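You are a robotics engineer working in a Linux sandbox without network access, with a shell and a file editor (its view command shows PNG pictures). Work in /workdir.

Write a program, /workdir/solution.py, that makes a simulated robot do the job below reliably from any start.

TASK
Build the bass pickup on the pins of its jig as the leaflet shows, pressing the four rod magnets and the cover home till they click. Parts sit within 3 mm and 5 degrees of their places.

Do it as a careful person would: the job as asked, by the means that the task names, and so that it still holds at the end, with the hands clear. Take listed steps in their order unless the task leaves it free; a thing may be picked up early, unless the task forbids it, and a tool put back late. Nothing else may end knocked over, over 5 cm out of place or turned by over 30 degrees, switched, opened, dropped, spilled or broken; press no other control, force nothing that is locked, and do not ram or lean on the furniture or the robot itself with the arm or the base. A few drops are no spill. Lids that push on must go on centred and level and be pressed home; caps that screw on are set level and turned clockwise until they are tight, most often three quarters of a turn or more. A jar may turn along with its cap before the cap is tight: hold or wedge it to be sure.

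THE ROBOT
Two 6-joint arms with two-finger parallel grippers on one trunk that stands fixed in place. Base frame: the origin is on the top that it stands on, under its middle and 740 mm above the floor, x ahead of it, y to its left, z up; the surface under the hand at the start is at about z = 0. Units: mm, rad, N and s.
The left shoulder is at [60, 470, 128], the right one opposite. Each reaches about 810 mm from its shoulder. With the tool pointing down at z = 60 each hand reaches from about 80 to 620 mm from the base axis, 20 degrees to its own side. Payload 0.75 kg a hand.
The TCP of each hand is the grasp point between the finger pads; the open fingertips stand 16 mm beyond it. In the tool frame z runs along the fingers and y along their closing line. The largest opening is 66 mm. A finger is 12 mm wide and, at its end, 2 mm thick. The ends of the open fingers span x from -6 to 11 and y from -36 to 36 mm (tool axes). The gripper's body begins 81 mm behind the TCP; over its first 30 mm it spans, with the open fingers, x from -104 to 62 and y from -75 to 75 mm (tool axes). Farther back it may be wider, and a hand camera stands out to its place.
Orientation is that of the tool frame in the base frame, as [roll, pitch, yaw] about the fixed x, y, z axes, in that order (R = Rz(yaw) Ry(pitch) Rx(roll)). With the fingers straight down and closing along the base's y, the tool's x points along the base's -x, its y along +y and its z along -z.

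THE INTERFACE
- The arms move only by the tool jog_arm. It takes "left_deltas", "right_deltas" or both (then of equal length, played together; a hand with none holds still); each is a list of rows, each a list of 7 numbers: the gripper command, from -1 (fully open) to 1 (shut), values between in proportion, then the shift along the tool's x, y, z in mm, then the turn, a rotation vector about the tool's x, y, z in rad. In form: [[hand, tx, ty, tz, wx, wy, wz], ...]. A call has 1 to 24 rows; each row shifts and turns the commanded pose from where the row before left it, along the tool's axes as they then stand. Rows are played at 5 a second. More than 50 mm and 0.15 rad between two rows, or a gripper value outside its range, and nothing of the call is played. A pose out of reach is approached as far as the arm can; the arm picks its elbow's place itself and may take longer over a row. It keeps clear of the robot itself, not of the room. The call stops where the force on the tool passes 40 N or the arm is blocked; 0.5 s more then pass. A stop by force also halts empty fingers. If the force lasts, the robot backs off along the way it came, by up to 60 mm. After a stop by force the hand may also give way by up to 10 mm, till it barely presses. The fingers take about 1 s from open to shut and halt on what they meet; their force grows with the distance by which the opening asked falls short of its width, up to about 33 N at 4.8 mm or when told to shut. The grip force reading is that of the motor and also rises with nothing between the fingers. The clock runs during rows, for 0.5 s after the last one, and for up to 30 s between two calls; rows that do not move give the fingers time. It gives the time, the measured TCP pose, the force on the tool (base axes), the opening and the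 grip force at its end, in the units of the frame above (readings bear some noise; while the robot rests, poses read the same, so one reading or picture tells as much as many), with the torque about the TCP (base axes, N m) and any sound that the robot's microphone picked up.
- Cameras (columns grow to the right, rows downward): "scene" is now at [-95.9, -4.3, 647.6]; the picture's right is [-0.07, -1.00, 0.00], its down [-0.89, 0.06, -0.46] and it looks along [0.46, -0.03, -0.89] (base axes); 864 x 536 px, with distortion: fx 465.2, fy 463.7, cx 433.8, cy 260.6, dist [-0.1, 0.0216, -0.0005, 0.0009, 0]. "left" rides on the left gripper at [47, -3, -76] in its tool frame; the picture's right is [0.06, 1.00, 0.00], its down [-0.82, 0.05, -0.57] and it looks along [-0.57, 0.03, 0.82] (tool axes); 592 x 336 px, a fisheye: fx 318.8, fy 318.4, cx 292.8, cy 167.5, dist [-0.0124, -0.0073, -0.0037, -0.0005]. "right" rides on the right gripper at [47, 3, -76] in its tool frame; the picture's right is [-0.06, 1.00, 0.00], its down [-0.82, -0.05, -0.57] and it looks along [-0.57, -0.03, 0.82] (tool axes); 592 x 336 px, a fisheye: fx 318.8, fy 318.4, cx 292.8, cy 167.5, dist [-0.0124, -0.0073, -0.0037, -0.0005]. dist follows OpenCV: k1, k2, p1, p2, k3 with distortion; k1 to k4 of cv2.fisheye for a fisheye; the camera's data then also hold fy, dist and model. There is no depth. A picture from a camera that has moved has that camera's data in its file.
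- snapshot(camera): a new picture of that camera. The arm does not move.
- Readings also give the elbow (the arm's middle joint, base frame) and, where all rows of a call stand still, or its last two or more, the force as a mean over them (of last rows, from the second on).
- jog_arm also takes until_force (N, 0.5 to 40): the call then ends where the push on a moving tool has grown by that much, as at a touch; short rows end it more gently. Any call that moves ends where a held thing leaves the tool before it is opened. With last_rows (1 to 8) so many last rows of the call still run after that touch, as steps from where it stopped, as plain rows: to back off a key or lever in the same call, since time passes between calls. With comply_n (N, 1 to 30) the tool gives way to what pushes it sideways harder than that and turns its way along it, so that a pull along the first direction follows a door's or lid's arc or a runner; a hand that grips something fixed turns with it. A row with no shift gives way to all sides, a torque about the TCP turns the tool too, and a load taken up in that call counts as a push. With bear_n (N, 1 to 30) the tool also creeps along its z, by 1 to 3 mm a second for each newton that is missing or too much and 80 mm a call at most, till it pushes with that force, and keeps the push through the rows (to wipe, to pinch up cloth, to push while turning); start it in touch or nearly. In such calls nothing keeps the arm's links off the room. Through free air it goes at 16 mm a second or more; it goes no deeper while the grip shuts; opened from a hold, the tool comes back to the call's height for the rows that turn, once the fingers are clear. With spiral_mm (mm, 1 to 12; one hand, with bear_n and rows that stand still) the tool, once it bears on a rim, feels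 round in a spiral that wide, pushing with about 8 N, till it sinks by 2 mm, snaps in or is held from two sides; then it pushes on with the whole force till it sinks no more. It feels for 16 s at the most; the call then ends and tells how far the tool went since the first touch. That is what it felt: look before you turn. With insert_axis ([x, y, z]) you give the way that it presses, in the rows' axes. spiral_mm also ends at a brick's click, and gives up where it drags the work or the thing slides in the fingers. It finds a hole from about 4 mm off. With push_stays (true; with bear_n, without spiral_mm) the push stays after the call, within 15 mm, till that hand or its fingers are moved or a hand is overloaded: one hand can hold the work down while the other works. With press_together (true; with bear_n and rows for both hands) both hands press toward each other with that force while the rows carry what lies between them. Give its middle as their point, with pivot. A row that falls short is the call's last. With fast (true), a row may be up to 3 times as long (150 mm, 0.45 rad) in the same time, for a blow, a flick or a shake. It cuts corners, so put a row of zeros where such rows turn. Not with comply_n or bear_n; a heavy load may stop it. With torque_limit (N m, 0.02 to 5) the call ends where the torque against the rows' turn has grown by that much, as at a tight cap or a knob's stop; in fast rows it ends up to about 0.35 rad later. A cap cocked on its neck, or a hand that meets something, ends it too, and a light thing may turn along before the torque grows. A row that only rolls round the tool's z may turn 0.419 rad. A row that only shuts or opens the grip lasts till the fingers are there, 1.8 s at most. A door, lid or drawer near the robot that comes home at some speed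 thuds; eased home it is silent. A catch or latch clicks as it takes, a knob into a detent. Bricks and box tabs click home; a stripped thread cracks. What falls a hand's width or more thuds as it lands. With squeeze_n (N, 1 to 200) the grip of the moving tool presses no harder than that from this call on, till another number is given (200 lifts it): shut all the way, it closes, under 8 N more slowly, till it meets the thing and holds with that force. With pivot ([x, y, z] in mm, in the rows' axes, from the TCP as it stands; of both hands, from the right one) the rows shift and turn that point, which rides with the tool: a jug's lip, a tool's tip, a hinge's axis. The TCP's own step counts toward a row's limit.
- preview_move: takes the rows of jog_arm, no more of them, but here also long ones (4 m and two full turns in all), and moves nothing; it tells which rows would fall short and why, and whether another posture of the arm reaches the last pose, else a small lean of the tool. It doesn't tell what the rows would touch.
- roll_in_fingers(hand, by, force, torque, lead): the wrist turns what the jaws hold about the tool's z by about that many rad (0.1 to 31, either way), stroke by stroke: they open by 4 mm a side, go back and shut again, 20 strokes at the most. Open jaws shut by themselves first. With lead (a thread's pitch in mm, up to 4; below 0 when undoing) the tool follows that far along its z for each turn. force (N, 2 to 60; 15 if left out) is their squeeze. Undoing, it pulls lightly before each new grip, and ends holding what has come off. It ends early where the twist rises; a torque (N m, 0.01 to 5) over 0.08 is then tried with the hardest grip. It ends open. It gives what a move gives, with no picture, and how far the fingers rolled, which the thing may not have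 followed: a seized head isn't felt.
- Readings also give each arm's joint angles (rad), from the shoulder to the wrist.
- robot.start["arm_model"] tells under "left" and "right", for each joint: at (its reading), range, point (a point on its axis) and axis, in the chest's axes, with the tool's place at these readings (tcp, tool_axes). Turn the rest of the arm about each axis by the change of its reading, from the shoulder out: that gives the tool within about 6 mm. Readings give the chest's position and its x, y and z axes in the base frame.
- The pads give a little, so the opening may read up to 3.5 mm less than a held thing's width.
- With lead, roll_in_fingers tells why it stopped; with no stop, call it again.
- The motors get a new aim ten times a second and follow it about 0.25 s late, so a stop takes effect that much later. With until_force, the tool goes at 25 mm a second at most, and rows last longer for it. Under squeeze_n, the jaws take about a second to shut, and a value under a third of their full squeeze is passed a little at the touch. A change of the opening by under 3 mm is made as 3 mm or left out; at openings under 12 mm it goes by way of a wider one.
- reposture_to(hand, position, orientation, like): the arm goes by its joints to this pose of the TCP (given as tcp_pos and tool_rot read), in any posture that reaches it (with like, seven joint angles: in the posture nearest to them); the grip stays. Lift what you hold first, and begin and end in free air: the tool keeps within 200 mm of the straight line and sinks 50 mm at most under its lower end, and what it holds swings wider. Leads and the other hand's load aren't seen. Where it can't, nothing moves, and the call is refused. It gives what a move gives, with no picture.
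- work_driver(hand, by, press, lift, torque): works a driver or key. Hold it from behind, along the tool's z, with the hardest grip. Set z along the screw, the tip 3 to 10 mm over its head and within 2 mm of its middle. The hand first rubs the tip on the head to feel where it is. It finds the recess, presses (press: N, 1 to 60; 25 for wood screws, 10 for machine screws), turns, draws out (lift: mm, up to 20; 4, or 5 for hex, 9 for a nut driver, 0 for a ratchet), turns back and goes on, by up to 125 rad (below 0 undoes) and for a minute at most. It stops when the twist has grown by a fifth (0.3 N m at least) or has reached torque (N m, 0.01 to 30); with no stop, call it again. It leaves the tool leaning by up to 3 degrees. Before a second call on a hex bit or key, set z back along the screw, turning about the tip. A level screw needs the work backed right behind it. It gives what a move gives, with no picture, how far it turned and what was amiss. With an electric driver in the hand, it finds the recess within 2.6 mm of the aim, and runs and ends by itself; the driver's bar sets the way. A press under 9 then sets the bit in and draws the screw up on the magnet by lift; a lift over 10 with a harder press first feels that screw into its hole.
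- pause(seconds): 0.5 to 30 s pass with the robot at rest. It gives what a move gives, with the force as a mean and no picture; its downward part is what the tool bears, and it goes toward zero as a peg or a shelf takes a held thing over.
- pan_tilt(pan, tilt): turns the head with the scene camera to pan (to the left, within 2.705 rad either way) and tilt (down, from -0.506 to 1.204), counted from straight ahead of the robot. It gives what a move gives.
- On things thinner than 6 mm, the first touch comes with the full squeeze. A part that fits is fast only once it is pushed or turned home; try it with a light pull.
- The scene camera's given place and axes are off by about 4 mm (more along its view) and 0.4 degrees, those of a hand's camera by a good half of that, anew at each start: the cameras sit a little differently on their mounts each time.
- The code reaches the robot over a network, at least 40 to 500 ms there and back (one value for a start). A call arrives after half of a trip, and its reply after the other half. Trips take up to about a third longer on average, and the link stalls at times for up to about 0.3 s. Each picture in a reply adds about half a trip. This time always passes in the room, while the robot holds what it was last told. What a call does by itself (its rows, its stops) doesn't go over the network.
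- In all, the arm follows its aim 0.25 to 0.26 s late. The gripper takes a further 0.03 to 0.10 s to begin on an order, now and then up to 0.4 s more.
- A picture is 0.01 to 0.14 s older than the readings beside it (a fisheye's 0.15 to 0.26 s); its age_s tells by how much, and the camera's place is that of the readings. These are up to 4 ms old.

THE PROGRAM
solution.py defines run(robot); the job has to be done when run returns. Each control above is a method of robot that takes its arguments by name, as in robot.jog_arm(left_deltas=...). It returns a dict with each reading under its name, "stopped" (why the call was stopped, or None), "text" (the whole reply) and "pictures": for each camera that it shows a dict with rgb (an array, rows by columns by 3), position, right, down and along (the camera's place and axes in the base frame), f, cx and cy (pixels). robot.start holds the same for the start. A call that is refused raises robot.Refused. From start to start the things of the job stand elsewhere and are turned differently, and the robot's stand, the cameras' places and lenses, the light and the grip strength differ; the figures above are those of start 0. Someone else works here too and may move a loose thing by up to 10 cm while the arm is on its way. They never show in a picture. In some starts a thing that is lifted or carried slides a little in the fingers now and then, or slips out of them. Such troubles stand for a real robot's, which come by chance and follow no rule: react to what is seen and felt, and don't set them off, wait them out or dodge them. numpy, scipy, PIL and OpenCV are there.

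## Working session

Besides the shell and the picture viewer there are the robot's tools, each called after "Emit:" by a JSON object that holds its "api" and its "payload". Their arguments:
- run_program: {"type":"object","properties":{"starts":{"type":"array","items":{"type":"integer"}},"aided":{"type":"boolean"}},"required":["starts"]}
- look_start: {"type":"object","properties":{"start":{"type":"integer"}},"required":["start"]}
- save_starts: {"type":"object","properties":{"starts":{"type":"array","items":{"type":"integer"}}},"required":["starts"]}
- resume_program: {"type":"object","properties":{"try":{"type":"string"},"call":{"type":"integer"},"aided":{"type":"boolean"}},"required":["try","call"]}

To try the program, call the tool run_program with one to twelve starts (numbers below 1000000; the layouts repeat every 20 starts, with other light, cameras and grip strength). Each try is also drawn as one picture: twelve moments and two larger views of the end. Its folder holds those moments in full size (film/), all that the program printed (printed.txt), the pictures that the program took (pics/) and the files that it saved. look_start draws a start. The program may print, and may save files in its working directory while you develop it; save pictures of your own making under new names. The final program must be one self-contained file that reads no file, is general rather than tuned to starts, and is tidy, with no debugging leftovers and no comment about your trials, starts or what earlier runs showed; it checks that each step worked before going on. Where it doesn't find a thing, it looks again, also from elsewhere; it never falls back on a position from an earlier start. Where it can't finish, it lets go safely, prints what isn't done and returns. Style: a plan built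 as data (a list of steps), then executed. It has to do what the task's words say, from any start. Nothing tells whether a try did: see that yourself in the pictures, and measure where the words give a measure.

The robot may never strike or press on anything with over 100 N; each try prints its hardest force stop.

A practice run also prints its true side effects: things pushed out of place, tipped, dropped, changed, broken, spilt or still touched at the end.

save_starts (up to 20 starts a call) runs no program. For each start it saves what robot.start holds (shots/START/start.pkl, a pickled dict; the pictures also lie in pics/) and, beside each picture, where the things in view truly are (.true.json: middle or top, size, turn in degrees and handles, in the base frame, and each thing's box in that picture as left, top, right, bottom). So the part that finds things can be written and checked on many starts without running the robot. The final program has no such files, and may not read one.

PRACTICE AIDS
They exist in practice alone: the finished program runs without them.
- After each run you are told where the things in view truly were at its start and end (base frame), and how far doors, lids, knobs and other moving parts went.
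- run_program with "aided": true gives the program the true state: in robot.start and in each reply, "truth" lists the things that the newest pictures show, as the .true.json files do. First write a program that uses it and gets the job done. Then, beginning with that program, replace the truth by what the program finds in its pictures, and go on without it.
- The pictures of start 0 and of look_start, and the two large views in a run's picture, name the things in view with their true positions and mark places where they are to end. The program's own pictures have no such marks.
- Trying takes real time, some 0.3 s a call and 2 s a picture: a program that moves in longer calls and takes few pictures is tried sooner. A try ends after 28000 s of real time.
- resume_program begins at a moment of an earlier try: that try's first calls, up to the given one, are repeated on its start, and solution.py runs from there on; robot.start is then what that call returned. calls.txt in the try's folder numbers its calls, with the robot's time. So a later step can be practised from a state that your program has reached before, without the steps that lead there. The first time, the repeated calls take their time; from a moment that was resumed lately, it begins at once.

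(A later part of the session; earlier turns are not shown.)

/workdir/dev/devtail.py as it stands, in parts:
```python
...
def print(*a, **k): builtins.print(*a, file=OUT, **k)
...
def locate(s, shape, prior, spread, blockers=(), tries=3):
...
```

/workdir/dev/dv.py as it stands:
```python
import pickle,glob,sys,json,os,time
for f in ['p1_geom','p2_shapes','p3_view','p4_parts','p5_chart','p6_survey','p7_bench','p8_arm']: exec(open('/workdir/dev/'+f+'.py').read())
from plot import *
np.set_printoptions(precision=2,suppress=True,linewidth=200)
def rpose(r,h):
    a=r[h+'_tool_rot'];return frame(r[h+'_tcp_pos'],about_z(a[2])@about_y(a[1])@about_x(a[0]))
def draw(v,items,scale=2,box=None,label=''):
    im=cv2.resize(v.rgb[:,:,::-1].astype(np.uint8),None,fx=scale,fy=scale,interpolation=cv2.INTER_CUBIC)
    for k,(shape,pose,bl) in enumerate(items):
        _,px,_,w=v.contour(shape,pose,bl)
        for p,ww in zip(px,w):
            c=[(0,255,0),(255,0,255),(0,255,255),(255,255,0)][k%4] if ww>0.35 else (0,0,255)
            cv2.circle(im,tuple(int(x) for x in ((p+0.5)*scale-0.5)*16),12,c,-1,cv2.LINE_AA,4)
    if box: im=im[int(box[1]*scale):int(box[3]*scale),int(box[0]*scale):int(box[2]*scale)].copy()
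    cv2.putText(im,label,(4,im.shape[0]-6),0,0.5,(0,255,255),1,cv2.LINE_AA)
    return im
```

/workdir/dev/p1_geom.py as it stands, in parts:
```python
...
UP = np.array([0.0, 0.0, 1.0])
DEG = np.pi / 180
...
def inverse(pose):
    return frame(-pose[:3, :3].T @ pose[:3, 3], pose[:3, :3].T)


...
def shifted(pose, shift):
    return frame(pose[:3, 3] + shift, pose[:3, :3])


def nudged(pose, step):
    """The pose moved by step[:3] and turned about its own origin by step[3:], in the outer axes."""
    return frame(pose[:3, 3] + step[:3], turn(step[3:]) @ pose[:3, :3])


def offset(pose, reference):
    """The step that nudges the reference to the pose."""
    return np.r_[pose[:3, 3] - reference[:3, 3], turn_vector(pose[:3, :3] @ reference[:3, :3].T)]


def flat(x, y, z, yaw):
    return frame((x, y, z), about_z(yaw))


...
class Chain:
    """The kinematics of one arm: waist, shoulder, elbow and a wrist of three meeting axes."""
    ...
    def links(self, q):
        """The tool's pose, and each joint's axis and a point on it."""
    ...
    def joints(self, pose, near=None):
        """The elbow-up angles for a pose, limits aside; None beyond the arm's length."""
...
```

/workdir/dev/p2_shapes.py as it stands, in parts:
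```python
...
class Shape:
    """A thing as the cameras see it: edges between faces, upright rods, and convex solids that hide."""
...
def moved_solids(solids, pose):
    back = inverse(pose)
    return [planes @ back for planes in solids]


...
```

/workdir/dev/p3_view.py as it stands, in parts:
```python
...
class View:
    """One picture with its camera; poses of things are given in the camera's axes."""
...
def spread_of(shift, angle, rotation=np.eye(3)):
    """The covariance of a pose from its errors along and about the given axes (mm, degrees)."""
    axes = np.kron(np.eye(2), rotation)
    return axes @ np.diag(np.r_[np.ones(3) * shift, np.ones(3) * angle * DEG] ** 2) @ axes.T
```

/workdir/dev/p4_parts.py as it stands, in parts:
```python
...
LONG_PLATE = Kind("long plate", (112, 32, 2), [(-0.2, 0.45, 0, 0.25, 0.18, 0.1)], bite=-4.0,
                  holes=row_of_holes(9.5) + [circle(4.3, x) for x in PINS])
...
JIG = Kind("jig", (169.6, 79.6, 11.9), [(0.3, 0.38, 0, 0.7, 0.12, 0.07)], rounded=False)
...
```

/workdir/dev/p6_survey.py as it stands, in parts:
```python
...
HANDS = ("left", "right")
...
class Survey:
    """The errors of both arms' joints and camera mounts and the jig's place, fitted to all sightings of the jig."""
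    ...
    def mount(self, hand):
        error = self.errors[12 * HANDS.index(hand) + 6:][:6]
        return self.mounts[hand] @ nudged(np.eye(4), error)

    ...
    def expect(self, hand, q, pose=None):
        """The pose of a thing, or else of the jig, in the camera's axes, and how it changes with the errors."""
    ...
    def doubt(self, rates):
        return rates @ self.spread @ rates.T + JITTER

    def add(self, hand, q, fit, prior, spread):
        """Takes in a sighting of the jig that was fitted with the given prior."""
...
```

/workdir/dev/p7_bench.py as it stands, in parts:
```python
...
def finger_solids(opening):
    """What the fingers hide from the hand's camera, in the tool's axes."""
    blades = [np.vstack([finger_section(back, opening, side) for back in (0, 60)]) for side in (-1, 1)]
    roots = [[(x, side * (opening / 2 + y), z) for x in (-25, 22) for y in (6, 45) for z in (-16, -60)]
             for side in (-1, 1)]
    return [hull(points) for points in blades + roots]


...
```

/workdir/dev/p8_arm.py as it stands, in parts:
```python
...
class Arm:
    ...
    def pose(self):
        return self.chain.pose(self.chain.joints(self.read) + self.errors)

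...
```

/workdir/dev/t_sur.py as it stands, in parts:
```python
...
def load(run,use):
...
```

```bash
cd /workdir/dev; cat > t11.py <<'E'
# residuals of the survey with and without flex terms
from dv import *
from scipy.optimize import least_squares
JG={'009_start4':(314,29),'009_start10':(274,35),'009_start11':(325,-28)}
def gather():
    out={}
    for run in list(JG)+['019_start118']:
        d=pickle.load(open('../runs/'+run+'/log.pkl','rb'));st=d['start']
        ch={h:Chain(st['arm_model'][h],np.array(st['chest position'])) for h in HANDS}
        mo={h:inverse(rpose(st,h))@View(st['pictures'][h]).pose for h in HANDS}
        for h in HANDS:
            S=Survey(ch,mo);S.first_jig=flat(*JG.get(run,(320,-20)),0,np.pi/2)
            if run in JG: E=[(e['pic'],66,False) for e in d['log'] if 'pic' in e and e['tag']=='jig' and e['h']==h]
            else: E=[(e['pics'][h],{'cal':66,'seat':9.5,'check':22}[e['tag']],e['n']>96) for e in d['log'] if e['name']=='snapshot' and h in e['pics'] and (e['tag']=='cal' or e['n'] in(118,120,133,150,171,173,180,186))]
            rows=[]
            for pic,op,pl in E:
                v=View(pic);q=ch[h].joints(v.pose@inverse(mo[h]));pr,ra=S.expect(h,q);sp=S.doubt(ra)+spread_of(1.5,0.7)
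                sh=Shape().add(JIG.shape,np.eye(4))
                if pl: sh.add(LONG_PLATE.shape,flat(0,0,30,0))
                f=v.locate(sh,pr,sp,moved_solids(finger_solids(op+1),inverse(S.mount(h))))
                if f.match>0.5:S.add(h,q,f,pr,sp);rows.append((q,f.pose,f.information))
            out[run,h]=(ch[h],mo[h],S.jig,rows)
    return out
G=gather()
def flex(ch,q):
    T,ax,pt=ch.links(q)
    hand=np.cross(ax,T[:3,2])@-UP          # lever of the hand's weight about each axis
    lev=np.array([np.cross(a,pt[4]+60*T[:3,2]-p)@-UP for a,p in zip(ax,pt)])
    cam=np.cross(ax,T[:3,0])@-UP
    return lev,hand,cam
for key,(ch,mo,jig,rows) in G.items():
    line=''
    for mode in(0,1,2):
        def res(x,full=False):
            J=nudged(jig,np.r_[x[12:14],0,0,0,x[14]]);M=mo@nudged(np.eye(4),x[6:12]);r=[];dd=[]
            for q,P,I in rows:
                lev,hand,cam=flex(ch,q);dq=x[:6].copy()
                if mode>=1: dq+=x[15:21]*np.r_[0,(lev[1]-450)/200,(lev[2]-300)/200,hand[3],hand[4],cam[5]]
                if mode>=2: dq+=x[21:27]*np.r_[0,0,0,np.tanh(hand[3]*20),np.tanh(hand[4]*20),np.tanh(cam[5]*20)]
                E=inverse(ch.pose(q+dq)@M)@J;o=offset(P,E)
                W=np.linalg.inv(np.linalg.inv(I+1e-6*np.eye(6))+spread_of(0.15,0.06));r.append(np.linalg.cholesky((W+W.T)/2+1e-9*np.eye(6)).T@o)
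                dd.append(np.linalg.solve(I+np.linalg.inv(spread_of(1,0.5)),I@o))
            if full: return np.array(dd),np.concatenate(r)
            return np.r_[np.concatenate(r),x[:12]/Survey.ARM_SPREAD,x[12:15]/[8,8,0.03],x[15:]/0.01]
        s=least_squares(res,np.zeros(27),x_scale=np.r_[Survey.ARM_SPREAD,8,8,.03,np.full(12,.01)],max_nfev=15)
        dd,r=res(s.x,True)
        line+='\n   mode %d chi %.2f rms %s mount %s flex %s'%(mode,np.sqrt((r**2).mean()),np.sqrt((dd[:,:3]**2).mean(0)),s.x[6:9],np.round(s.x[[16,17,18,19,20,24,25,26]]*1000)[:[0,5,8][mode]])
    print(key,len(rows),line)
E
python3 t11.py
```

```text
('009_start4', 'left') 13 
   mode 0 chi 0.62 rms [0.1  0.15 0.14] mount [ 0.37  0.43 -1.01] flex []
   mode 1 chi 0.58 rms [0.09 0.13 0.13] mount [ 0.36  0.34 -0.67] flex [-2.  1.  2.  0.  0.]
   mode 2 chi 0.58 rms [0.09 0.14 0.13] mount [ 0.36  0.34 -0.65] flex [-1.  1.  0. -0.  0.  0.  0.  0.]
('009_start4', 'right') 13 
   mode 0 chi 0.81 rms [0.16 0.16 0.21] mount [-0.2  -0.47 -7.49] flex []
   mode 1 chi 0.78 rms [0.16 0.16 0.2 ] mount [-0.16 -0.46 -7.31] flex [-2.  6.  0.  0.  1.]
   mode 2 chi 0.76 rms [0.16 0.14 0.19] mount [-0.13 -0.51 -7.26] flex [-1.  7. -2.  2.  0.  1. -0.  2.]
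('009_start10', 'left') 13 
   mode 0 chi 0.59 rms [0.12 0.1  0.17] mount [-1.41  1.32 -1.96] flex []
   mode 1 chi 0.58 rms [0.11 0.11 0.18] mount [-1.44  1.29 -1.84] flex [-0. -1. -0.  2.  1.]
   mode 2 chi 0.57 rms [0.11 0.11 0.17] mount [-1.46  1.31 -1.88] flex [-0. -1. -1. -0.  0.  0.  0.  2.]
('009_start10', 'right') 13 
   mode 0 chi 0.82 rms [0.12 0.21 0.24] mount [ 1.56 -0.28 -3.44] flex []
   mode 1 chi 0.78 rms [0.12 0.2  0.22] mount [ 1.57 -0.15 -3.41] flex [-2.  2. -2. -0.  3.]
   mode 2 chi 0.76 rms [0.11 0.2  0.22] mount [ 1.61 -0.18 -3.38] flex [-2.  2. -2.  0.  0.  0. -0.  3.]
('009_start11', 'left') 12 
   mode 0 chi 0.55 rms [0.11 0.11 0.12] mount [ 2.52 -0.4   0.27] flex []
   mode 1 chi 0.52 rms [0.09 0.12 0.11] mount [ 2.5  -0.51  0.49] flex [0. 1. 1. 3. 2.]
   mode 2 chi 0.51 rms [0.09 0.11 0.11] mount [ 2.46 -0.55  0.52] flex [ 0.  0.  1.  2.  0. -0.  0.  2.]
('009_start11', 'right') 13 
   mode 0 chi 0.92 rms [0.2  0.16 0.25] mount [ 2.77 -0.3  -0.62] flex []
   mode 1 chi 0.89 rms [0.18 0.14 0.25] mount [ 2.73 -0.37 -0.59] flex [ 0.  4.  2. -3.  2.]
   mode 2 chi 0.82 rms [0.18 0.13 0.24] mount [ 2.75 -0.25 -0.67] flex [ 0.  3. -5.  3.  0.  2. -1.  2.]
('019_start118', 'left') 4 
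   mode 0 chi 0.57 rms [0.09 0.08 0.27] mount [-0.98 -1.28  0.65] flex []
   mode 1 chi 0.53 rms [0.08 0.08 0.29] mount [-1.03 -1.35  0.85] flex [-1. -2.  1.  5.  1.]
   mode 2 chi 0.41 rms [0.03 0.07 0.26] mount [-1.18 -1.14  0.84] flex [-1.  2. -5. -1.  0.  3.  2.  0.]
('019_start118', 'right') 12 
   mode 0 chi 0.80 rms [0.09 0.23 0.36] mount [ 2.62  1.39 -1.84] flex []
   mode 1 chi 0.74 rms [0.08 0.23 0.3 ] mount [ 2.54  1.35 -2.13] flex [-2. -4. -1.  0.  2.]
   mode 2 chi 0.71 rms [0.07 0.23 0.29] mount [ 2.5   1.33 -2.11] flex [-2. -2. -6. -3.  0.  2.  1.  1.]
```

```bash
cd /workdir/dev; python3 - <<'E'
s=open('t11.py').read()
s=s[:s.index('def flex')]+'''
for run in list(JG)+['019_start118']:
    for mode in(0,1):
        def res(x,full=False):
            r=[];dd=[];J=nudged(G[run,'left'][2],np.r_[x[30:32],0,0,0,x[32]])
            for i,h in enumerate(HANDS):
                ch,mo,jig,rows=G[run,h];y=x[15*i:];M=mo@nudged(np.eye(4),y[6:12])
                for q,P,I in rows:
                    E=inverse(shifted(ch.pose(q+y[:6]),mode*y[12:15])@M)@J;o=offset(P,E)
                    W=np.linalg.inv(np.linalg.inv(I+1e-6*np.eye(6))+spread_of(0.15,0.06));r.append(np.linalg.cholesky((W+W.T)/2+1e-9*np.eye(6)).T@o)
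                    dd.append(np.linalg.solve(I+np.linalg.inv(spread_of(1,0.5)),I@o))
            if full: return np.array(dd),np.concatenate(r)
            return np.r_[np.concatenate(r),x/sp]
        sp=np.r_[Survey.ARM_SPREAD,3,3,3,Survey.ARM_SPREAD,3,3,3,8,8,.03]
        s=least_squares(res,np.zeros(33),x_scale=sp,max_nfev=15);dd,r=res(s.x,True);x=s.x
        print(run,mode,'chi %.2f'%np.sqrt((r**2).mean()),np.sqrt((dd[:,:3]**2).mean(0)),'mounts',x[6:9],x[21:24],'base',x[12:15],x[27:30],'jig',G[run,'left'][2][:2,3]+x[30:32])
        if run[:3]=='019': print(x[15:21]/DEG,dd[-8:,:3].T)
'''
open('t12.py','w').write(s)
E
python3 t12.py
```

```text
009_start4 0 chi 0.78 [0.15 0.18 0.19] mounts [ 0.29  0.36 -0.77] [-0.15 -0.39 -7.33] base [ 0.  0. -0.] [-0. -0. -0.] jig [313.64  29.98]
009_start4 1 chi 0.73 [0.13 0.16 0.18] mounts [ 0.36  0.5  -1.04] [-0.2  -0.43 -7.52] base [ 0.05 -1.6  -0.46] [-0.44  1.61  0.51] jig [315.77  29.96]
009_start10 0 chi 0.73 [0.12 0.17 0.21] mounts [-1.45  1.29 -1.84] [ 1.59 -0.26 -3.37] base [ 0.  0. -0.] [-0.  0. -0.] jig [265.74  28.19]
009_start10 1 chi 0.71 [0.11 0.16 0.21] mounts [-1.42  1.46 -2.04] [ 1.56 -0.31 -3.43] base [ 0.15 -0.54 -0.73] [0.31 0.82 0.45] jig [266.97  28.41]
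009_start11 0 chi 0.85 [0.18 0.16 0.2 ] mounts [ 2.4  -0.52  0.68] [ 2.9  -0.34 -0.29] base [0. 0. 0.] [-0. -0.  0.] jig [320.68 -19.27]
009_start11 1 chi 0.76 [0.16 0.15 0.2 ] mounts [ 2.53 -0.26  0.19] [ 2.78 -0.47 -0.51] base [-0.07 -1.97 -1.06] [-0.02  2.18  1.32] jig [323.57 -19.32]
019_start118 0 chi 0.75 [0.09 0.2  0.34] mounts [-0.93 -1.25  0.59] [ 2.68  1.46 -1.92] base [-0.  0. -0.] [-0. -0.  0.] jig [318.45 -23.43]
[-1.91 -0.11 -0.06  1.55  3.66  0.76] [[ 0.01 -0.01  0.01 -0.04 -0.1   0.18  0.01  0.04]
 [ 0.13 -0.5  -0.39  0.11  0.26 -0.15  0.24 -0.07]
 [ 0.59  0.47  0.29 -0.34 -0.28 -0.12 -0.41 -0.31]]
019_start118 1 chi 0.74 [0.08 0.2  0.34] mounts [-1.03 -1.12  0.49] [ 2.62  1.41 -1.84] base [-0.78  0.76 -1.43] [ 1.45 -0.65  0.27] jig [317.43 -22.58]
[-1.6  -0.09 -0.07  1.55  3.64  0.79] [[-0.   -0.03 -0.   -0.04 -0.1   0.18  0.01  0.06]
 [ 0.13 -0.5  -0.38  0.11  0.25 -0.14  0.25 -0.07]
 [ 0.58  0.46  0.28 -0.36 -0.29 -0.14 -0.42 -0.33]]
```

```bash
cd /workdir/dev; ls -la; wc -l p*.py e_*.py devtail.py; cat mk.sh
```

```text
total 592
drwxr-xr-x 2 agent agent   4096 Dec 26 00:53 .
drwxr-xr-x 9 agent agent   4096 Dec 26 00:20 ..
-rw-r--r-- 1 agent agent    604 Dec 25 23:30 an1.py
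-rw-r--r-- 1 agent agent   1094 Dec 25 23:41 an2.py
-rw-r--r-- 1 agent agent    466 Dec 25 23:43 an3.py
-rw-r--r-- 1 agent agent   1024 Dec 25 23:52 an4.py
-rw-r--r-- 1 agent agent    708 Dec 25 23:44 an5.py
-rw-r--r-- 1 agent agent    450 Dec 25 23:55 armerr.py
-rw-r--r-- 1 agent agent   1263 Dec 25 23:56 armerr2.py
-rw-r--r-- 1 agent agent   1216 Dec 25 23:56 armerr3.py
-rw-r--r-- 1 agent agent   2376 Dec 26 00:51 devtail.py
-rw-r--r-- 1 agent agent   1014 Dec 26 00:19 dv.py
-rw-r--r-- 1 agent agent   7503 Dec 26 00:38 e_common.py
-rw-r--r-- 1 agent agent   1107 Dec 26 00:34 e_ctl.py
-rw-r--r-- 1 agent agent   2134 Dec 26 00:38 e_mag.py
-rw-r--r-- 1 agent agent   1466 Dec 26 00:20 e_plate.py
-rw-r--r-- 1 agent agent    307 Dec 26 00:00 e_scene.py
-rw-r--r-- 1 agent agent   1534 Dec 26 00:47 e_stiff.py
-rw-r--r-- 1 agent agent   1944 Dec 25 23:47 e_views.py
-rw-r--r-- 1 agent agent   2326 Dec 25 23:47 exp2.py
-rw-r--r-- 1 agent agent   1704 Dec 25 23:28 exp_common.py
-rw-r--r-- 1 agent agent   2251 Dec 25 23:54 fing.py
-rw-r--r-- 1 agent agent 336784 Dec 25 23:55 fits.pkl
-rw-r--r-- 1 agent agent   4219 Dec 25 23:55 geo.py
-rw-r--r-- 1 agent agent   1395 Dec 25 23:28 kin0.py
-rwxr-xr-x 1 agent agent    159 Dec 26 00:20 mk.sh
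-rw-r--r-- 1 agent agent    603 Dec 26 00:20 mont.py
-rw-r--r-- 1 agent agent   2059 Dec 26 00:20 p10_grasp.py
-rw-r--r-- 1 agent agent   5748 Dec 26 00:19 p1_geom.py
-rw-r--r-- 1 agent agent   5271 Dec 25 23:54 p2_shapes.py
-rw-r--r-- 1 agent agent   8301 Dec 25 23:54 p3_view.py
-rw-r--r-- 1 agent agent   3077 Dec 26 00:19 p4_parts.py
-rw-r--r-- 1 agent agent   3435 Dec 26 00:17 p5_chart.py
-rw-r--r-- 1 agent agent   2979 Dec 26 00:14 p6_survey.py
-rw-r--r-- 1 agent agent   3806 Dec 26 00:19 p7_bench.py
-rw-r--r-- 1 agent agent  11851 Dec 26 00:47 p8_arm.py
-rw-r--r-- 1 agent agent   2207 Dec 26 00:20 p9_eyes.py
-rw-r--r-- 1 agent agent   1537 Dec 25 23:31 plot.py
-rw-r--r-- 1 agent agent    529 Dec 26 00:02 scn.py
-rw-r--r-- 1 agent agent   1126 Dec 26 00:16 t1.py
-rw-r--r-- 1 agent agent   1275 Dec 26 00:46 t10.py
-rw-r--r-- 1 agent agent   3052 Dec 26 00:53 t11.py
-rw-r--r-- 1 agent agent   2634 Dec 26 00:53 t12.py
-rw-r--r-- 1 agent agent   1129 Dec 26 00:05 t2.py
-rw-r--r-- 1 agent agent   1023 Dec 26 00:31 t3.py
-rw-r--r-- 1 agent agent   1191 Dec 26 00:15 t4.py
-rw-r--r-- 1 agent agent   1458 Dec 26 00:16 t5.py
-rw-r--r-- 1 agent agent    595 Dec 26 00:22 t6.py
-rw-r--r-- 1 agent agent    919 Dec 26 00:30 t7.py
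-rw-r--r-- 1 agent agent   1194 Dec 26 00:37 t8.py
-rw-r--r-- 1 agent agent   1517 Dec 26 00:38 t9.py
-rw-r--r-- 1 agent agent   1722 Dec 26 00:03 t_col.py
-rw-r--r-- 1 agent agent   1006 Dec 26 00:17 t_find.py
-rw-r--r-- 1 agent agent   2304 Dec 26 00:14 t_sur.py
-rw-r--r-- 1 agent agent   1064 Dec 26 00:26 trk.py
-rw-r--r-- 1 agent agent    964 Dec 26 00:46 trq.py
-rw-r--r-- 1 agent agent    420 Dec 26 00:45 tru.py
-rw-r--r-- 1 agent agent    719 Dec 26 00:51 zoom.py
   50 p10_grasp.py
  166 p1_geom.py
  116 p2_shapes.py
  144 p3_view.py
   62 p4_parts.py
   60 p5_chart.py
   70 p6_survey.py
   95 p7_bench.py
  255 p8_arm.py
   51 p9_eyes.py
   28 plot.py
  124 e_common.py
   15 e_ctl.py
   34 e_mag.py
   20 e_plate.py
    5 e_scene.py
   22 e_stiff.py
   30 e_views.py
   43 devtail.py
 1390 total
#!/bin/bash
cd /workdir/dev; cat $(ls p[0-9]*_*.py | sort -V | grep -v "${SKIP:-NONE}") "$@" devtail.py > ../solution.py; python3 -m py_compile ../solution.py
```

```bash
cd /workdir/dev; cat p1_geom.py p2_shapes.py p3_view.py
```

```text
from functools import lru_cache

import cv2
import numpy as np
from scipy import ndimage
from scipy.spatial import ConvexHull

UP = np.array([0.0, 0.0, 1.0])
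DEG = np.pi / 180


# ---------------------------------------------------------------- geometry

def turn(vector):
    return cv2.Rodrigues(np.asarray(vector, float).reshape(3, 1))[0]


def turn_vector(rotation):
    skew = np.array([rotation[2, 1] - rotation[1, 2], rotation[0, 2] - rotation[2, 0],
                     rotation[1, 0] - rotation[0, 1]]) / 2
    if np.trace(rotation) > 2.99:
        return skew * (1 + skew @ skew / 6)
    return cv2.Rodrigues(np.ascontiguousarray(rotation))[0].ravel()


def about_x(angle):
    c, s = np.cos(angle), np.sin(angle)
    return np.array([[1, 0, 0], [0, c, -s], [0, s, c]])


def about_y(angle):
    c, s = np.cos(angle), np.sin(angle)
    return np.array([[c, 0, s], [0, 1, 0], [-s, 0, c]])


def about_z(angle):
    c, s = np.cos(angle), np.sin(angle)
    return np.array([[c, -s, 0], [s, c, 0], [0, 0, 1]])


def frame(position=(0, 0, 0), rotation=np.eye(3)):
    pose = np.eye(4)
    pose[:3, :3] = rotation
    pose[:3, 3] = position
    return pose


def inverse(pose):
    return frame(-pose[:3, :3].T @ pose[:3, 3], pose[:3, :3].T)


def apply(pose, points):
    return np.asarray(points, float) @ pose[:3, :3].T + pose[:3, 3]


def shifted(pose, shift):
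    return frame(pose[:3, 3] + shift, pose[:3, :3])


def nudged(pose, step):
    """The pose moved by step[:3] and turned about its own origin by step[3:], in the outer axes."""
    return frame(pose[:3, 3] + step[:3], turn(step[3:]) @ pose[:3, :3])


def offset(pose, reference):
    """The step that nudges the reference to the pose."""
    return np.r_[pose[:3, 3] - reference[:3, 3], turn_vector(pose[:3, :3] @ reference[:3, :3].T)]


def flat(x, y, z, yaw):
    return frame((x, y, z), about_z(yaw))


def yaw_of(pose):
    return np.arctan2(pose[1, 0], pose[0, 0])


def tilt_of(pose):
    return np.arccos(np.clip(pose[2, 2], -1, 1))


def wrap(angle, period=2 * np.pi):
    return (angle + period / 2) % period - period / 2


def norm(vector):
    return float(np.linalg.norm(vector))


def unit(vectors):
    return vectors / np.maximum(np.linalg.norm(vectors, axis=-1, keepdims=True), 1e-9)


def cross_matrix(v):
    return np.array([[0, -v[2], v[1]], [v[2], 0, -v[0]], [-v[1], v[0], 0]])


def tool_axes(heading, lean=0.0):
    """Fingers down, the camera looking toward the heading; a positive lean raises the camera's side."""
    return about_z(heading) @ about_y(np.pi + lean)


class Chain:
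    """The kinematics of one arm: waist, shoulder, elbow and a wrist of three meeting axes."""

    JOINTS = [0, 1, 3, 4, 5, 6]

    def __init__(self, model, chest):
        at = np.array(model["at"])[self.JOINTS]
        points = np.array(model["point"])[self.JOINTS] + chest
        self.limits = np.array(model["range"])[self.JOINTS]
        self.side = np.sign(model["axis"][0][2])
        self.shoulder = points[1]
        self.upper = norm(points[2] - points[1])
        self.fore = norm(points[4] - points[2])
        self.hand = norm(np.array(model["tcp"]) + chest - points[4])
        azimuth = self.side * at[0]
        outward = np.array([np.cos(azimuth), np.sin(azimuth), 0])
        self.crank = np.arctan2((points[2] - points[1]) @ outward, points[2, 2] - points[1, 2]) - at[1]

    def links(self, q):
        """The tool's pose, and each joint's axis and a point on it."""
        waist = about_z(self.side * q[0])
        fore = waist @ about_y(q[1] + q[2])
        rolled = fore @ about_z(self.side * q[3])
        tool = rolled @ about_y(q[4]) @ about_z(self.side * q[5])
        bend = q[1] + self.crank
        elbow = self.shoulder + waist @ [self.upper * np.sin(bend), 0, self.upper * np.cos(bend)]
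        wrist = elbow + self.fore * fore[:, 2]
        axes = np.array([self.side * UP, waist[:, 1], waist[:, 1], self.side * fore[:, 2], rolled[:, 1],
                         self.side * tool[:, 2]])
        points = np.array([self.shoulder, self.shoulder, elbow, wrist, wrist, wrist])
        return frame(wrist + self.hand * tool[:, 2], tool), axes, points

    def pose(self, q):
        return self.links(q)[0]

    def jacobian(self, q, point):
        _, axes, points = self.links(q)
        return np.hstack([np.cross(axes, point - points), axes]).T

    def joints(self, pose, near=None):
        """The elbow-up angles for a pose, limits aside; None beyond the arm's length."""
        reach = pose[:3, 3] - self.hand * pose[:3, 2] - self.shoulder
        azimuth = np.arctan2(reach[1], reach[0])
        cosine = (reach @ reach - self.upper ** 2 - self.fore ** 2) / (2 * self.upper * self.fore)
        if abs(cosine) >= 1:
            return None
        bend = np.arccos(cosine)
        upper = (np.arctan2(np.hypot(*reach[:2]), reach[2])
                 - np.arctan2(self.fore * np.sin(bend), self.upper + self.fore * cosine))
        wrist = (about_z(azimuth) @ about_y(upper + bend)).T @ pose[:3, :3]
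        q = np.array([self.side * azimuth, upper - self.crank, bend + self.crank,
                      self.side * np.arctan2(wrist[1, 2], wrist[0, 2]),
                      np.arctan2(np.hypot(wrist[0, 2], wrist[1, 2]), wrist[2, 2]),
                      self.side * np.arctan2(wrist[2, 1], -wrist[2, 0])])
        if near is not None:
            q[5] = near[5] + wrap(q[5] - near[5])
        return q

    def slack(self, q):
        """How far the angles are from their ends, a stretched elbow and a straight wrist."""
        if q is None:
            return -1.0
        return min((q - self.limits[:, 0]).min(), (self.limits[:, 1] - q).min(),
                   q[2] - self.crank - 0.2, q[4] - 0.25, 2.0 - abs(q[3]))


# ---------------------------------------------------------------- shapes

def oval(length, width, spacing=2.0, x=0.0, y=0.0):
    """Points and outward normals round an oval with half-circle ends."""
    radius, half = width / 2, (length - width) / 2
    count = max(6, int(np.pi * radius / spacing))
    angles = (np.arange(count) + 0.5) / count * np.pi - np.pi / 2
    normals = np.c_[np.cos(angles), np.sin(angles)]
    points = normals * radius + [half, 0]
    count = int(2 * half / spacing)
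    if count:
        along = half - (np.arange(count) + 0.5) / count * 2 * half
        points = np.r_[points, np.c_[along, np.full(count, radius)]]
        normals = np.r_[normals, np.tile([0.0, 1.0], (count, 1))]
    return np.r_[points, -points] + [x, y], np.r_[normals, -normals]


def circle(diameter, x=0.0, y=0.0):
    return oval(diameter, diameter, 1.5, x, y)


def oblong(length, width, spacing=2.5):
    rows = []
    for size, other, normal in ((length, width, (0.0, 1.0)), (width, length, (1.0, 0.0))):
        count = int(size / spacing)
        along = ((np.arange(count) + 0.5) / count - 0.5) * size
        rows.append(np.c_[np.outer(along, normal[::-1]) + np.multiply(normal, other / 2),
                          np.tile(normal, (count, 1))])
    rows = np.vstack(rows)
    return np.r_[rows[:, :2], -rows[:, :2]], np.r_[rows[:, 2:], -rows[:, 2:]]


class Shape:
    """A thing as the cameras see it: edges between faces, upright rods, and convex solids that hide."""

    def __init__(self):
        self.edges = np.zeros((0, 14))
        self.rods = []
        self.solids = []

    def rim(self, outline, z, facing=1, hole=False, weight=1.0, wall=0.0):
        """The edge of a face that looks up or down; wall is the height of the wall beside it."""
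        points, normals = outline
        count = len(points)
        sides = np.c_[-normals if hole else normals, np.zeros(count)]
        rows = np.c_[points, np.full(count, z), np.cross(UP, sides), np.tile(facing * UP, (count, 1)), sides,
                     np.full(count, weight), np.full(count, wall)]
        self.edges = np.r_[self.edges, rows]
        return self

    def solid(self, outline, bottom, top):
        points, normals = outline
        keep = np.unique(np.round(normals * 4), axis=0, return_index=True)[1]
        planes = np.c_[normals[keep], np.zeros(len(keep)), -(points[keep] * normals[keep]).sum(axis=1)]
        self.solids.append(np.r_[planes, [[0, 0, 1, -top], [0, 0, -1, bottom]]])
        return self

    def block(self, outline, bottom, top, foot_weight=0.3):
        self.rim(outline, top, wall=top - bottom).solid(outline, bottom, top)
        return self.rim(outline, bottom, -1, weight=foot_weight) if foot_weight else self

    def rod(self, diameter, x, y, bottom, top, weight=1.0):
        self.rods.append((np.array([x, y, bottom]), np.array([x, y, top]), diameter / 2, weight))
        return self

    def add(self, other, pose):
        rotation = pose[:3, :3]
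        edges = other.edges.copy()
        edges[:, :12] = (edges[:, :12].reshape(-1, 4, 3) @ rotation.T).reshape(-1, 12)
        edges[:, :3] += pose[:3, 3]
        self.edges = np.r_[self.edges, edges]
        self.rods += [(apply(pose, a), apply(pose, b), radius, weight) for a, b, radius, weight in other.rods]
        self.solids += moved_solids(other.solids, pose)
        return self

    def outline(self, eye, others=()):
        """The edge points seen from the eye, their tangents and their weights."""
        edges = self.edges
        sight = unit(eye - edges[:, :3])
        face, side = (sight * edges[:, 6:9]).sum(axis=1), (sight * edges[:, 9:12]).sum(axis=1)
        thin_wall = (side > 0) & (face > 0) & (np.abs(side * edges[:, 13] - 1.2) < 0.9)
        rows = [np.c_[edges[:, :6], edges[:, 12] * np.where(thin_wall, 0.3, 1)][(face > 0.05) | (side > 0.08)]]
        for bottom, top, radius, weight in self.rods:
            axis = unit(top - bottom)
            aside = unit(np.cross(axis, eye - bottom)) * radius
            count = max(2, int(norm(np.cross(top - bottom, unit(eye - bottom))) / 1.2))
            middle = bottom + np.outer((np.arange(count) + 0.5) / count, top - bottom)
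            rows.append(np.c_[np.r_[middle + aside, middle - aside], np.tile(np.r_[axis, weight], (2 * count, 1))])
        rows = np.vstack(rows)
        rows = rows[~hidden(rows[:, :3], eye, self.solids, -0.6) & ~hidden(rows[:, :3], eye, others, 0.8)]
        return rows[:, :3], rows[:, 3:6], rows[:, 6]


def moved_solids(solids, pose):
    back = inverse(pose)
    return [planes @ back for planes in solids]


def hull(points):
    return np.unique(np.round(ConvexHull(points).equations, 6), axis=0)


def hidden(points, eye, solids, growth):
    """Which points lie behind any of the convex solids, each grown by so many mm."""
    result = np.zeros(len(points), bool)
    for planes in solids:
        start = points @ planes[:, :3].T + planes[:, 3] - growth
        rate = (eye - points) @ planes[:, :3].T
        rate[np.abs(rate) < 1e-9] = 1e-9
        crossing = -start / rate
        enter = np.where(rate < 0, crossing, 0).max(axis=1, initial=0)
        leave = np.where(rate > 0, crossing, 1).min(axis=1, initial=1)
        result |= enter < leave
    return result


# ---------------------------------------------------------------- pictures

class View:
    """One picture with its camera; poses of things are given in the camera's axes."""

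    def __init__(self, picture):
        self.rgb = np.asarray(picture["rgb"], np.float32)
        self.smooth = cv2.GaussianBlur(self.rgb, (0, 0), 0.7)
        left, _, right = np.linalg.svd(np.array([picture["right"], picture["down"], picture["along"]]).T)
        self.pose = frame(picture["position"], left @ right)
        self.focal = np.array([picture["f"], picture.get("fy", picture["f"])])
        self.centre = np.array([picture["cx"], picture["cy"]])
        self.dist = np.r_[picture.get("dist", []), np.zeros(5)][:5]
        self.fisheye = picture.get("model") == "fisheye"

    def project(self, points):
        k = self.dist
        if self.fisheye:
            radius = np.maximum(np.hypot(points[..., 0], points[..., 1]), 1e-9)
            angle = np.arctan2(radius, points[..., 2])
            square = np.minimum(angle ** 2, 1.7)
            bent = angle * (1 + square * (k[0] + square * (k[1] + square * (k[2] + square * k[3]))))
            return points[..., :2] * (bent / radius)[..., None] * self.focal + self.centre
        depth = np.maximum(points[..., 2], 1e-3)
        x, y = points[..., 0] / depth, points[..., 1] / depth
        square = np.minimum(x * x + y * y, 2.5)
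        radial = 1 + square * (k[0] + square * (k[1] + square * k[4]))
        bent = np.stack([x * radial + 2 * k[2] * x * y + k[3] * (square + 2 * x * x),
                         y * radial + k[2] * (square + 2 * y * y) + 2 * k[3] * x * y], axis=-1)
        return bent * self.focal + self.centre

    def inside(self, pixels, border=3):
        height, width = self.rgb.shape[:2]
        return ((pixels > border) & (pixels < [width - 1 - border, height - 1 - border])).all(axis=-1)

    def colours(self, pixels, image=None):
        return cv2.remap(self.smooth if image is None else image, pixels.astype(np.float32), None,
                         cv2.INTER_LINEAR, borderMode=cv2.BORDER_REPLICATE)

    def contour(self, shape, pose, blockers=(), border=3):
        """A shape's visible edge points: in its own axes, as pixels, their pixel normals, their weights."""
        back = inverse(pose)
        points, tangents, weights = shape.outline(back[:3, 3], moved_solids(blockers, back))
        pixels = self.project(apply(pose, points))
        along = self.project(apply(pose, points + 0.1 * tangents)) - pixels
        keep = self.inside(pixels, border)
        spacing = np.minimum(np.linalg.norm(along, axis=1) * 10, 1)
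        return points[keep], pixels[keep], (unit(along)[:, ::-1] * [1, -1])[keep], (weights * spacing)[keep]

    def edge_offsets(self, pixels, normals, reach):
        """How far along each normal the likeliest edge lies, and its strength."""
        steps = np.arange(-reach - 1.5, reach + 1.6, 0.5)
        line = pixels[:, None] + normals[:, None] * steps[:, None]
        aside = (normals[:, ::-1] * [0.8, -0.8])[:, None]
        profile = (self.colours(line + aside) + self.colours(line - aside)) / 2
        slope = np.linalg.norm(profile[:, 2:] - profile[:, :-2], axis=2)
        before, here, after = slope[:, :-2], slope[:, 1:-1], slope[:, 2:]
        steps = steps[2:-2]
        peaks = np.where((here >= before) & (here > after), here, 0)
        best = (np.sqrt(peaks) * np.exp(-0.5 * (steps / reach) ** 2)).argmax(axis=1)
        at = np.arange(len(pixels)), best
        bend = np.minimum(before[at] - 2 * here[at] + after[at], -1e-6)
        return steps[best] + 0.25 * np.clip((before[at] - after[at]) / bend, -1, 1), peaks[at]

    def pixel_rates(self, pose, points, normals):
        """Pixels moved along the normals for each unit of a nudge of the pose."""
        seen = apply(pose, points)
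        pixels = self.project(seen)
        rates = np.stack([((self.project(seen + 0.01 * axis) - pixels) * normals).sum(axis=1) * 100
                          for axis in np.eye(3)], axis=1)
        return np.c_[rates, np.cross(seen - pose[:3, 3], rates)]

    def refine(self, shape, pose, prior, spread, blockers=(), reaches=(6, 4, 3, 2, 2, 1.5, 1.5)):
        """Fits a shape's edges to the picture's, given a prior pose and its covariance."""
        stiffness = np.linalg.inv(spread)
        fit = Fit(pose, np.zeros((6, 6)), 0.0, 0.0)
        for reach in reaches:
            points, pixels, normals, weights = self.contour(shape, pose, blockers)
            if len(points) < 6:
                return Fit(pose, np.zeros((6, 6)), 0.0, 0.0)
            offsets, strength = self.edge_offsets(pixels, normals, reach)
            rates = self.pixel_rates(pose, points, normals)
            trust = weights * np.clip((strength - 2) / 10, 0, 1)
            drift, step = offset(pose, prior), np.zeros(6)
            for scale in (reach / 2, reach / 3, max(reach / 4, 0.45)):
                heed = EDGE_WEIGHT * trust / (1 + ((offsets - rates @ step) / scale) ** 2) ** 2
                information = rates.T @ (rates * heed[:, None])
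                step = np.linalg.solve(information + stiffness, rates.T @ (heed * offsets) - stiffness @ drift)
            pose = nudged(pose, step)
            support = float((trust * np.exp(-0.5 * ((offsets - rates @ step) / 0.8) ** 2)).sum())
            fit = Fit(pose, information, support / weights.sum(), support)
        return fit

    def likely_shifts(self, shape, pose, spread, blockers, count):
        """The nudges within the prior that slide the shape's outline onto the most edges."""
        points, pixels, normals, weights = self.contour(shape, pose, blockers, border=-20)
        if len(points) < 6:
            return []
        middle = points.mean(axis=0, keepdims=True)
        rates = np.vstack([self.pixel_rates(pose, middle, axis[None]) for axis in np.eye(2)])
        scatter = rates @ spread @ rates.T + np.eye(2)
        spans = np.minimum(3 * np.sqrt(np.diag(scatter)), 70)
        grid = np.stack(np.meshgrid(*[np.arange(-span, span + 1, 1.5) for span in spans]), axis=-1)
        gradients = [cv2.GaussianBlur(cv2.Sobel(self.rgb, cv2.CV_32F, dx, 1 - dx) / 8, (0, 0), 1.3) for dx in (1, 0)]
        score = np.zeros(grid.shape[:2])
        for i in range(0, len(points), 1 + len(points) // 120):
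            across, down = (self.colours(pixels[i] + grid, image) for image in gradients)
            normal = np.linalg.norm(across * normals[i, 0] + down * normals[i, 1], axis=2)
            tangent = np.linalg.norm(across * normals[i, 1] - down * normals[i, 0], axis=2)
            score += weights[i] * np.tanh(np.maximum(normal - tangent, 0) / 8) * self.inside(pixels[i] + grid, 0)
        score *= np.exp(-0.03 * ((grid @ np.linalg.inv(scatter)) * grid).sum(axis=2))
        peaks = np.argwhere((score == ndimage.maximum_filter(score, 5)) & (score > 0))
        peaks = sorted(peaks, key=lambda at: -score[tuple(at)])[:count]
        return [spread @ rates.T @ np.linalg.solve(scatter, grid[tuple(at)]) for at in peaks]

    def locate(self, shape, prior, spread, blockers=(), tries=3):
        """The best fit of a shape that is expected near the prior pose."""
        steps = [np.zeros(6)] + self.likely_shifts(shape, prior, spread, blockers, tries)
        fits = [self.refine(shape, nudged(prior, step), prior, spread, blockers) for step in steps]
        stiffness = np.linalg.inv(spread)

        def merit(fit):
            drift = offset(fit.pose, prior)
            return np.sqrt(fit.support * fit.match) * np.exp(-0.008 * drift @ stiffness @ drift)
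        best = max(fits, key=merit)
        return max(best, self.refine(shape, best.pose, prior, spread, blockers, (8, 5, 3, 2, 1.5, 1.5)), key=merit)


EDGE_WEIGHT = 0.5


class Fit:
    """A fitted pose, what the picture tells of it, and the share and number of its edges that were found."""

    def __init__(self, pose, information, match, support):
        self.pose, self.information, self.match, self.support = pose, information, match, support


def spread_of(shift, angle, rotation=np.eye(3)):
    """The covariance of a pose from its errors along and about the given axes (mm, degrees)."""
    axes = np.kron(np.eye(2), rotation)
    return axes @ np.diag(np.r_[np.ones(3) * shift, np.ones(3) * angle * DEG] ** 2) @ axes.T
```

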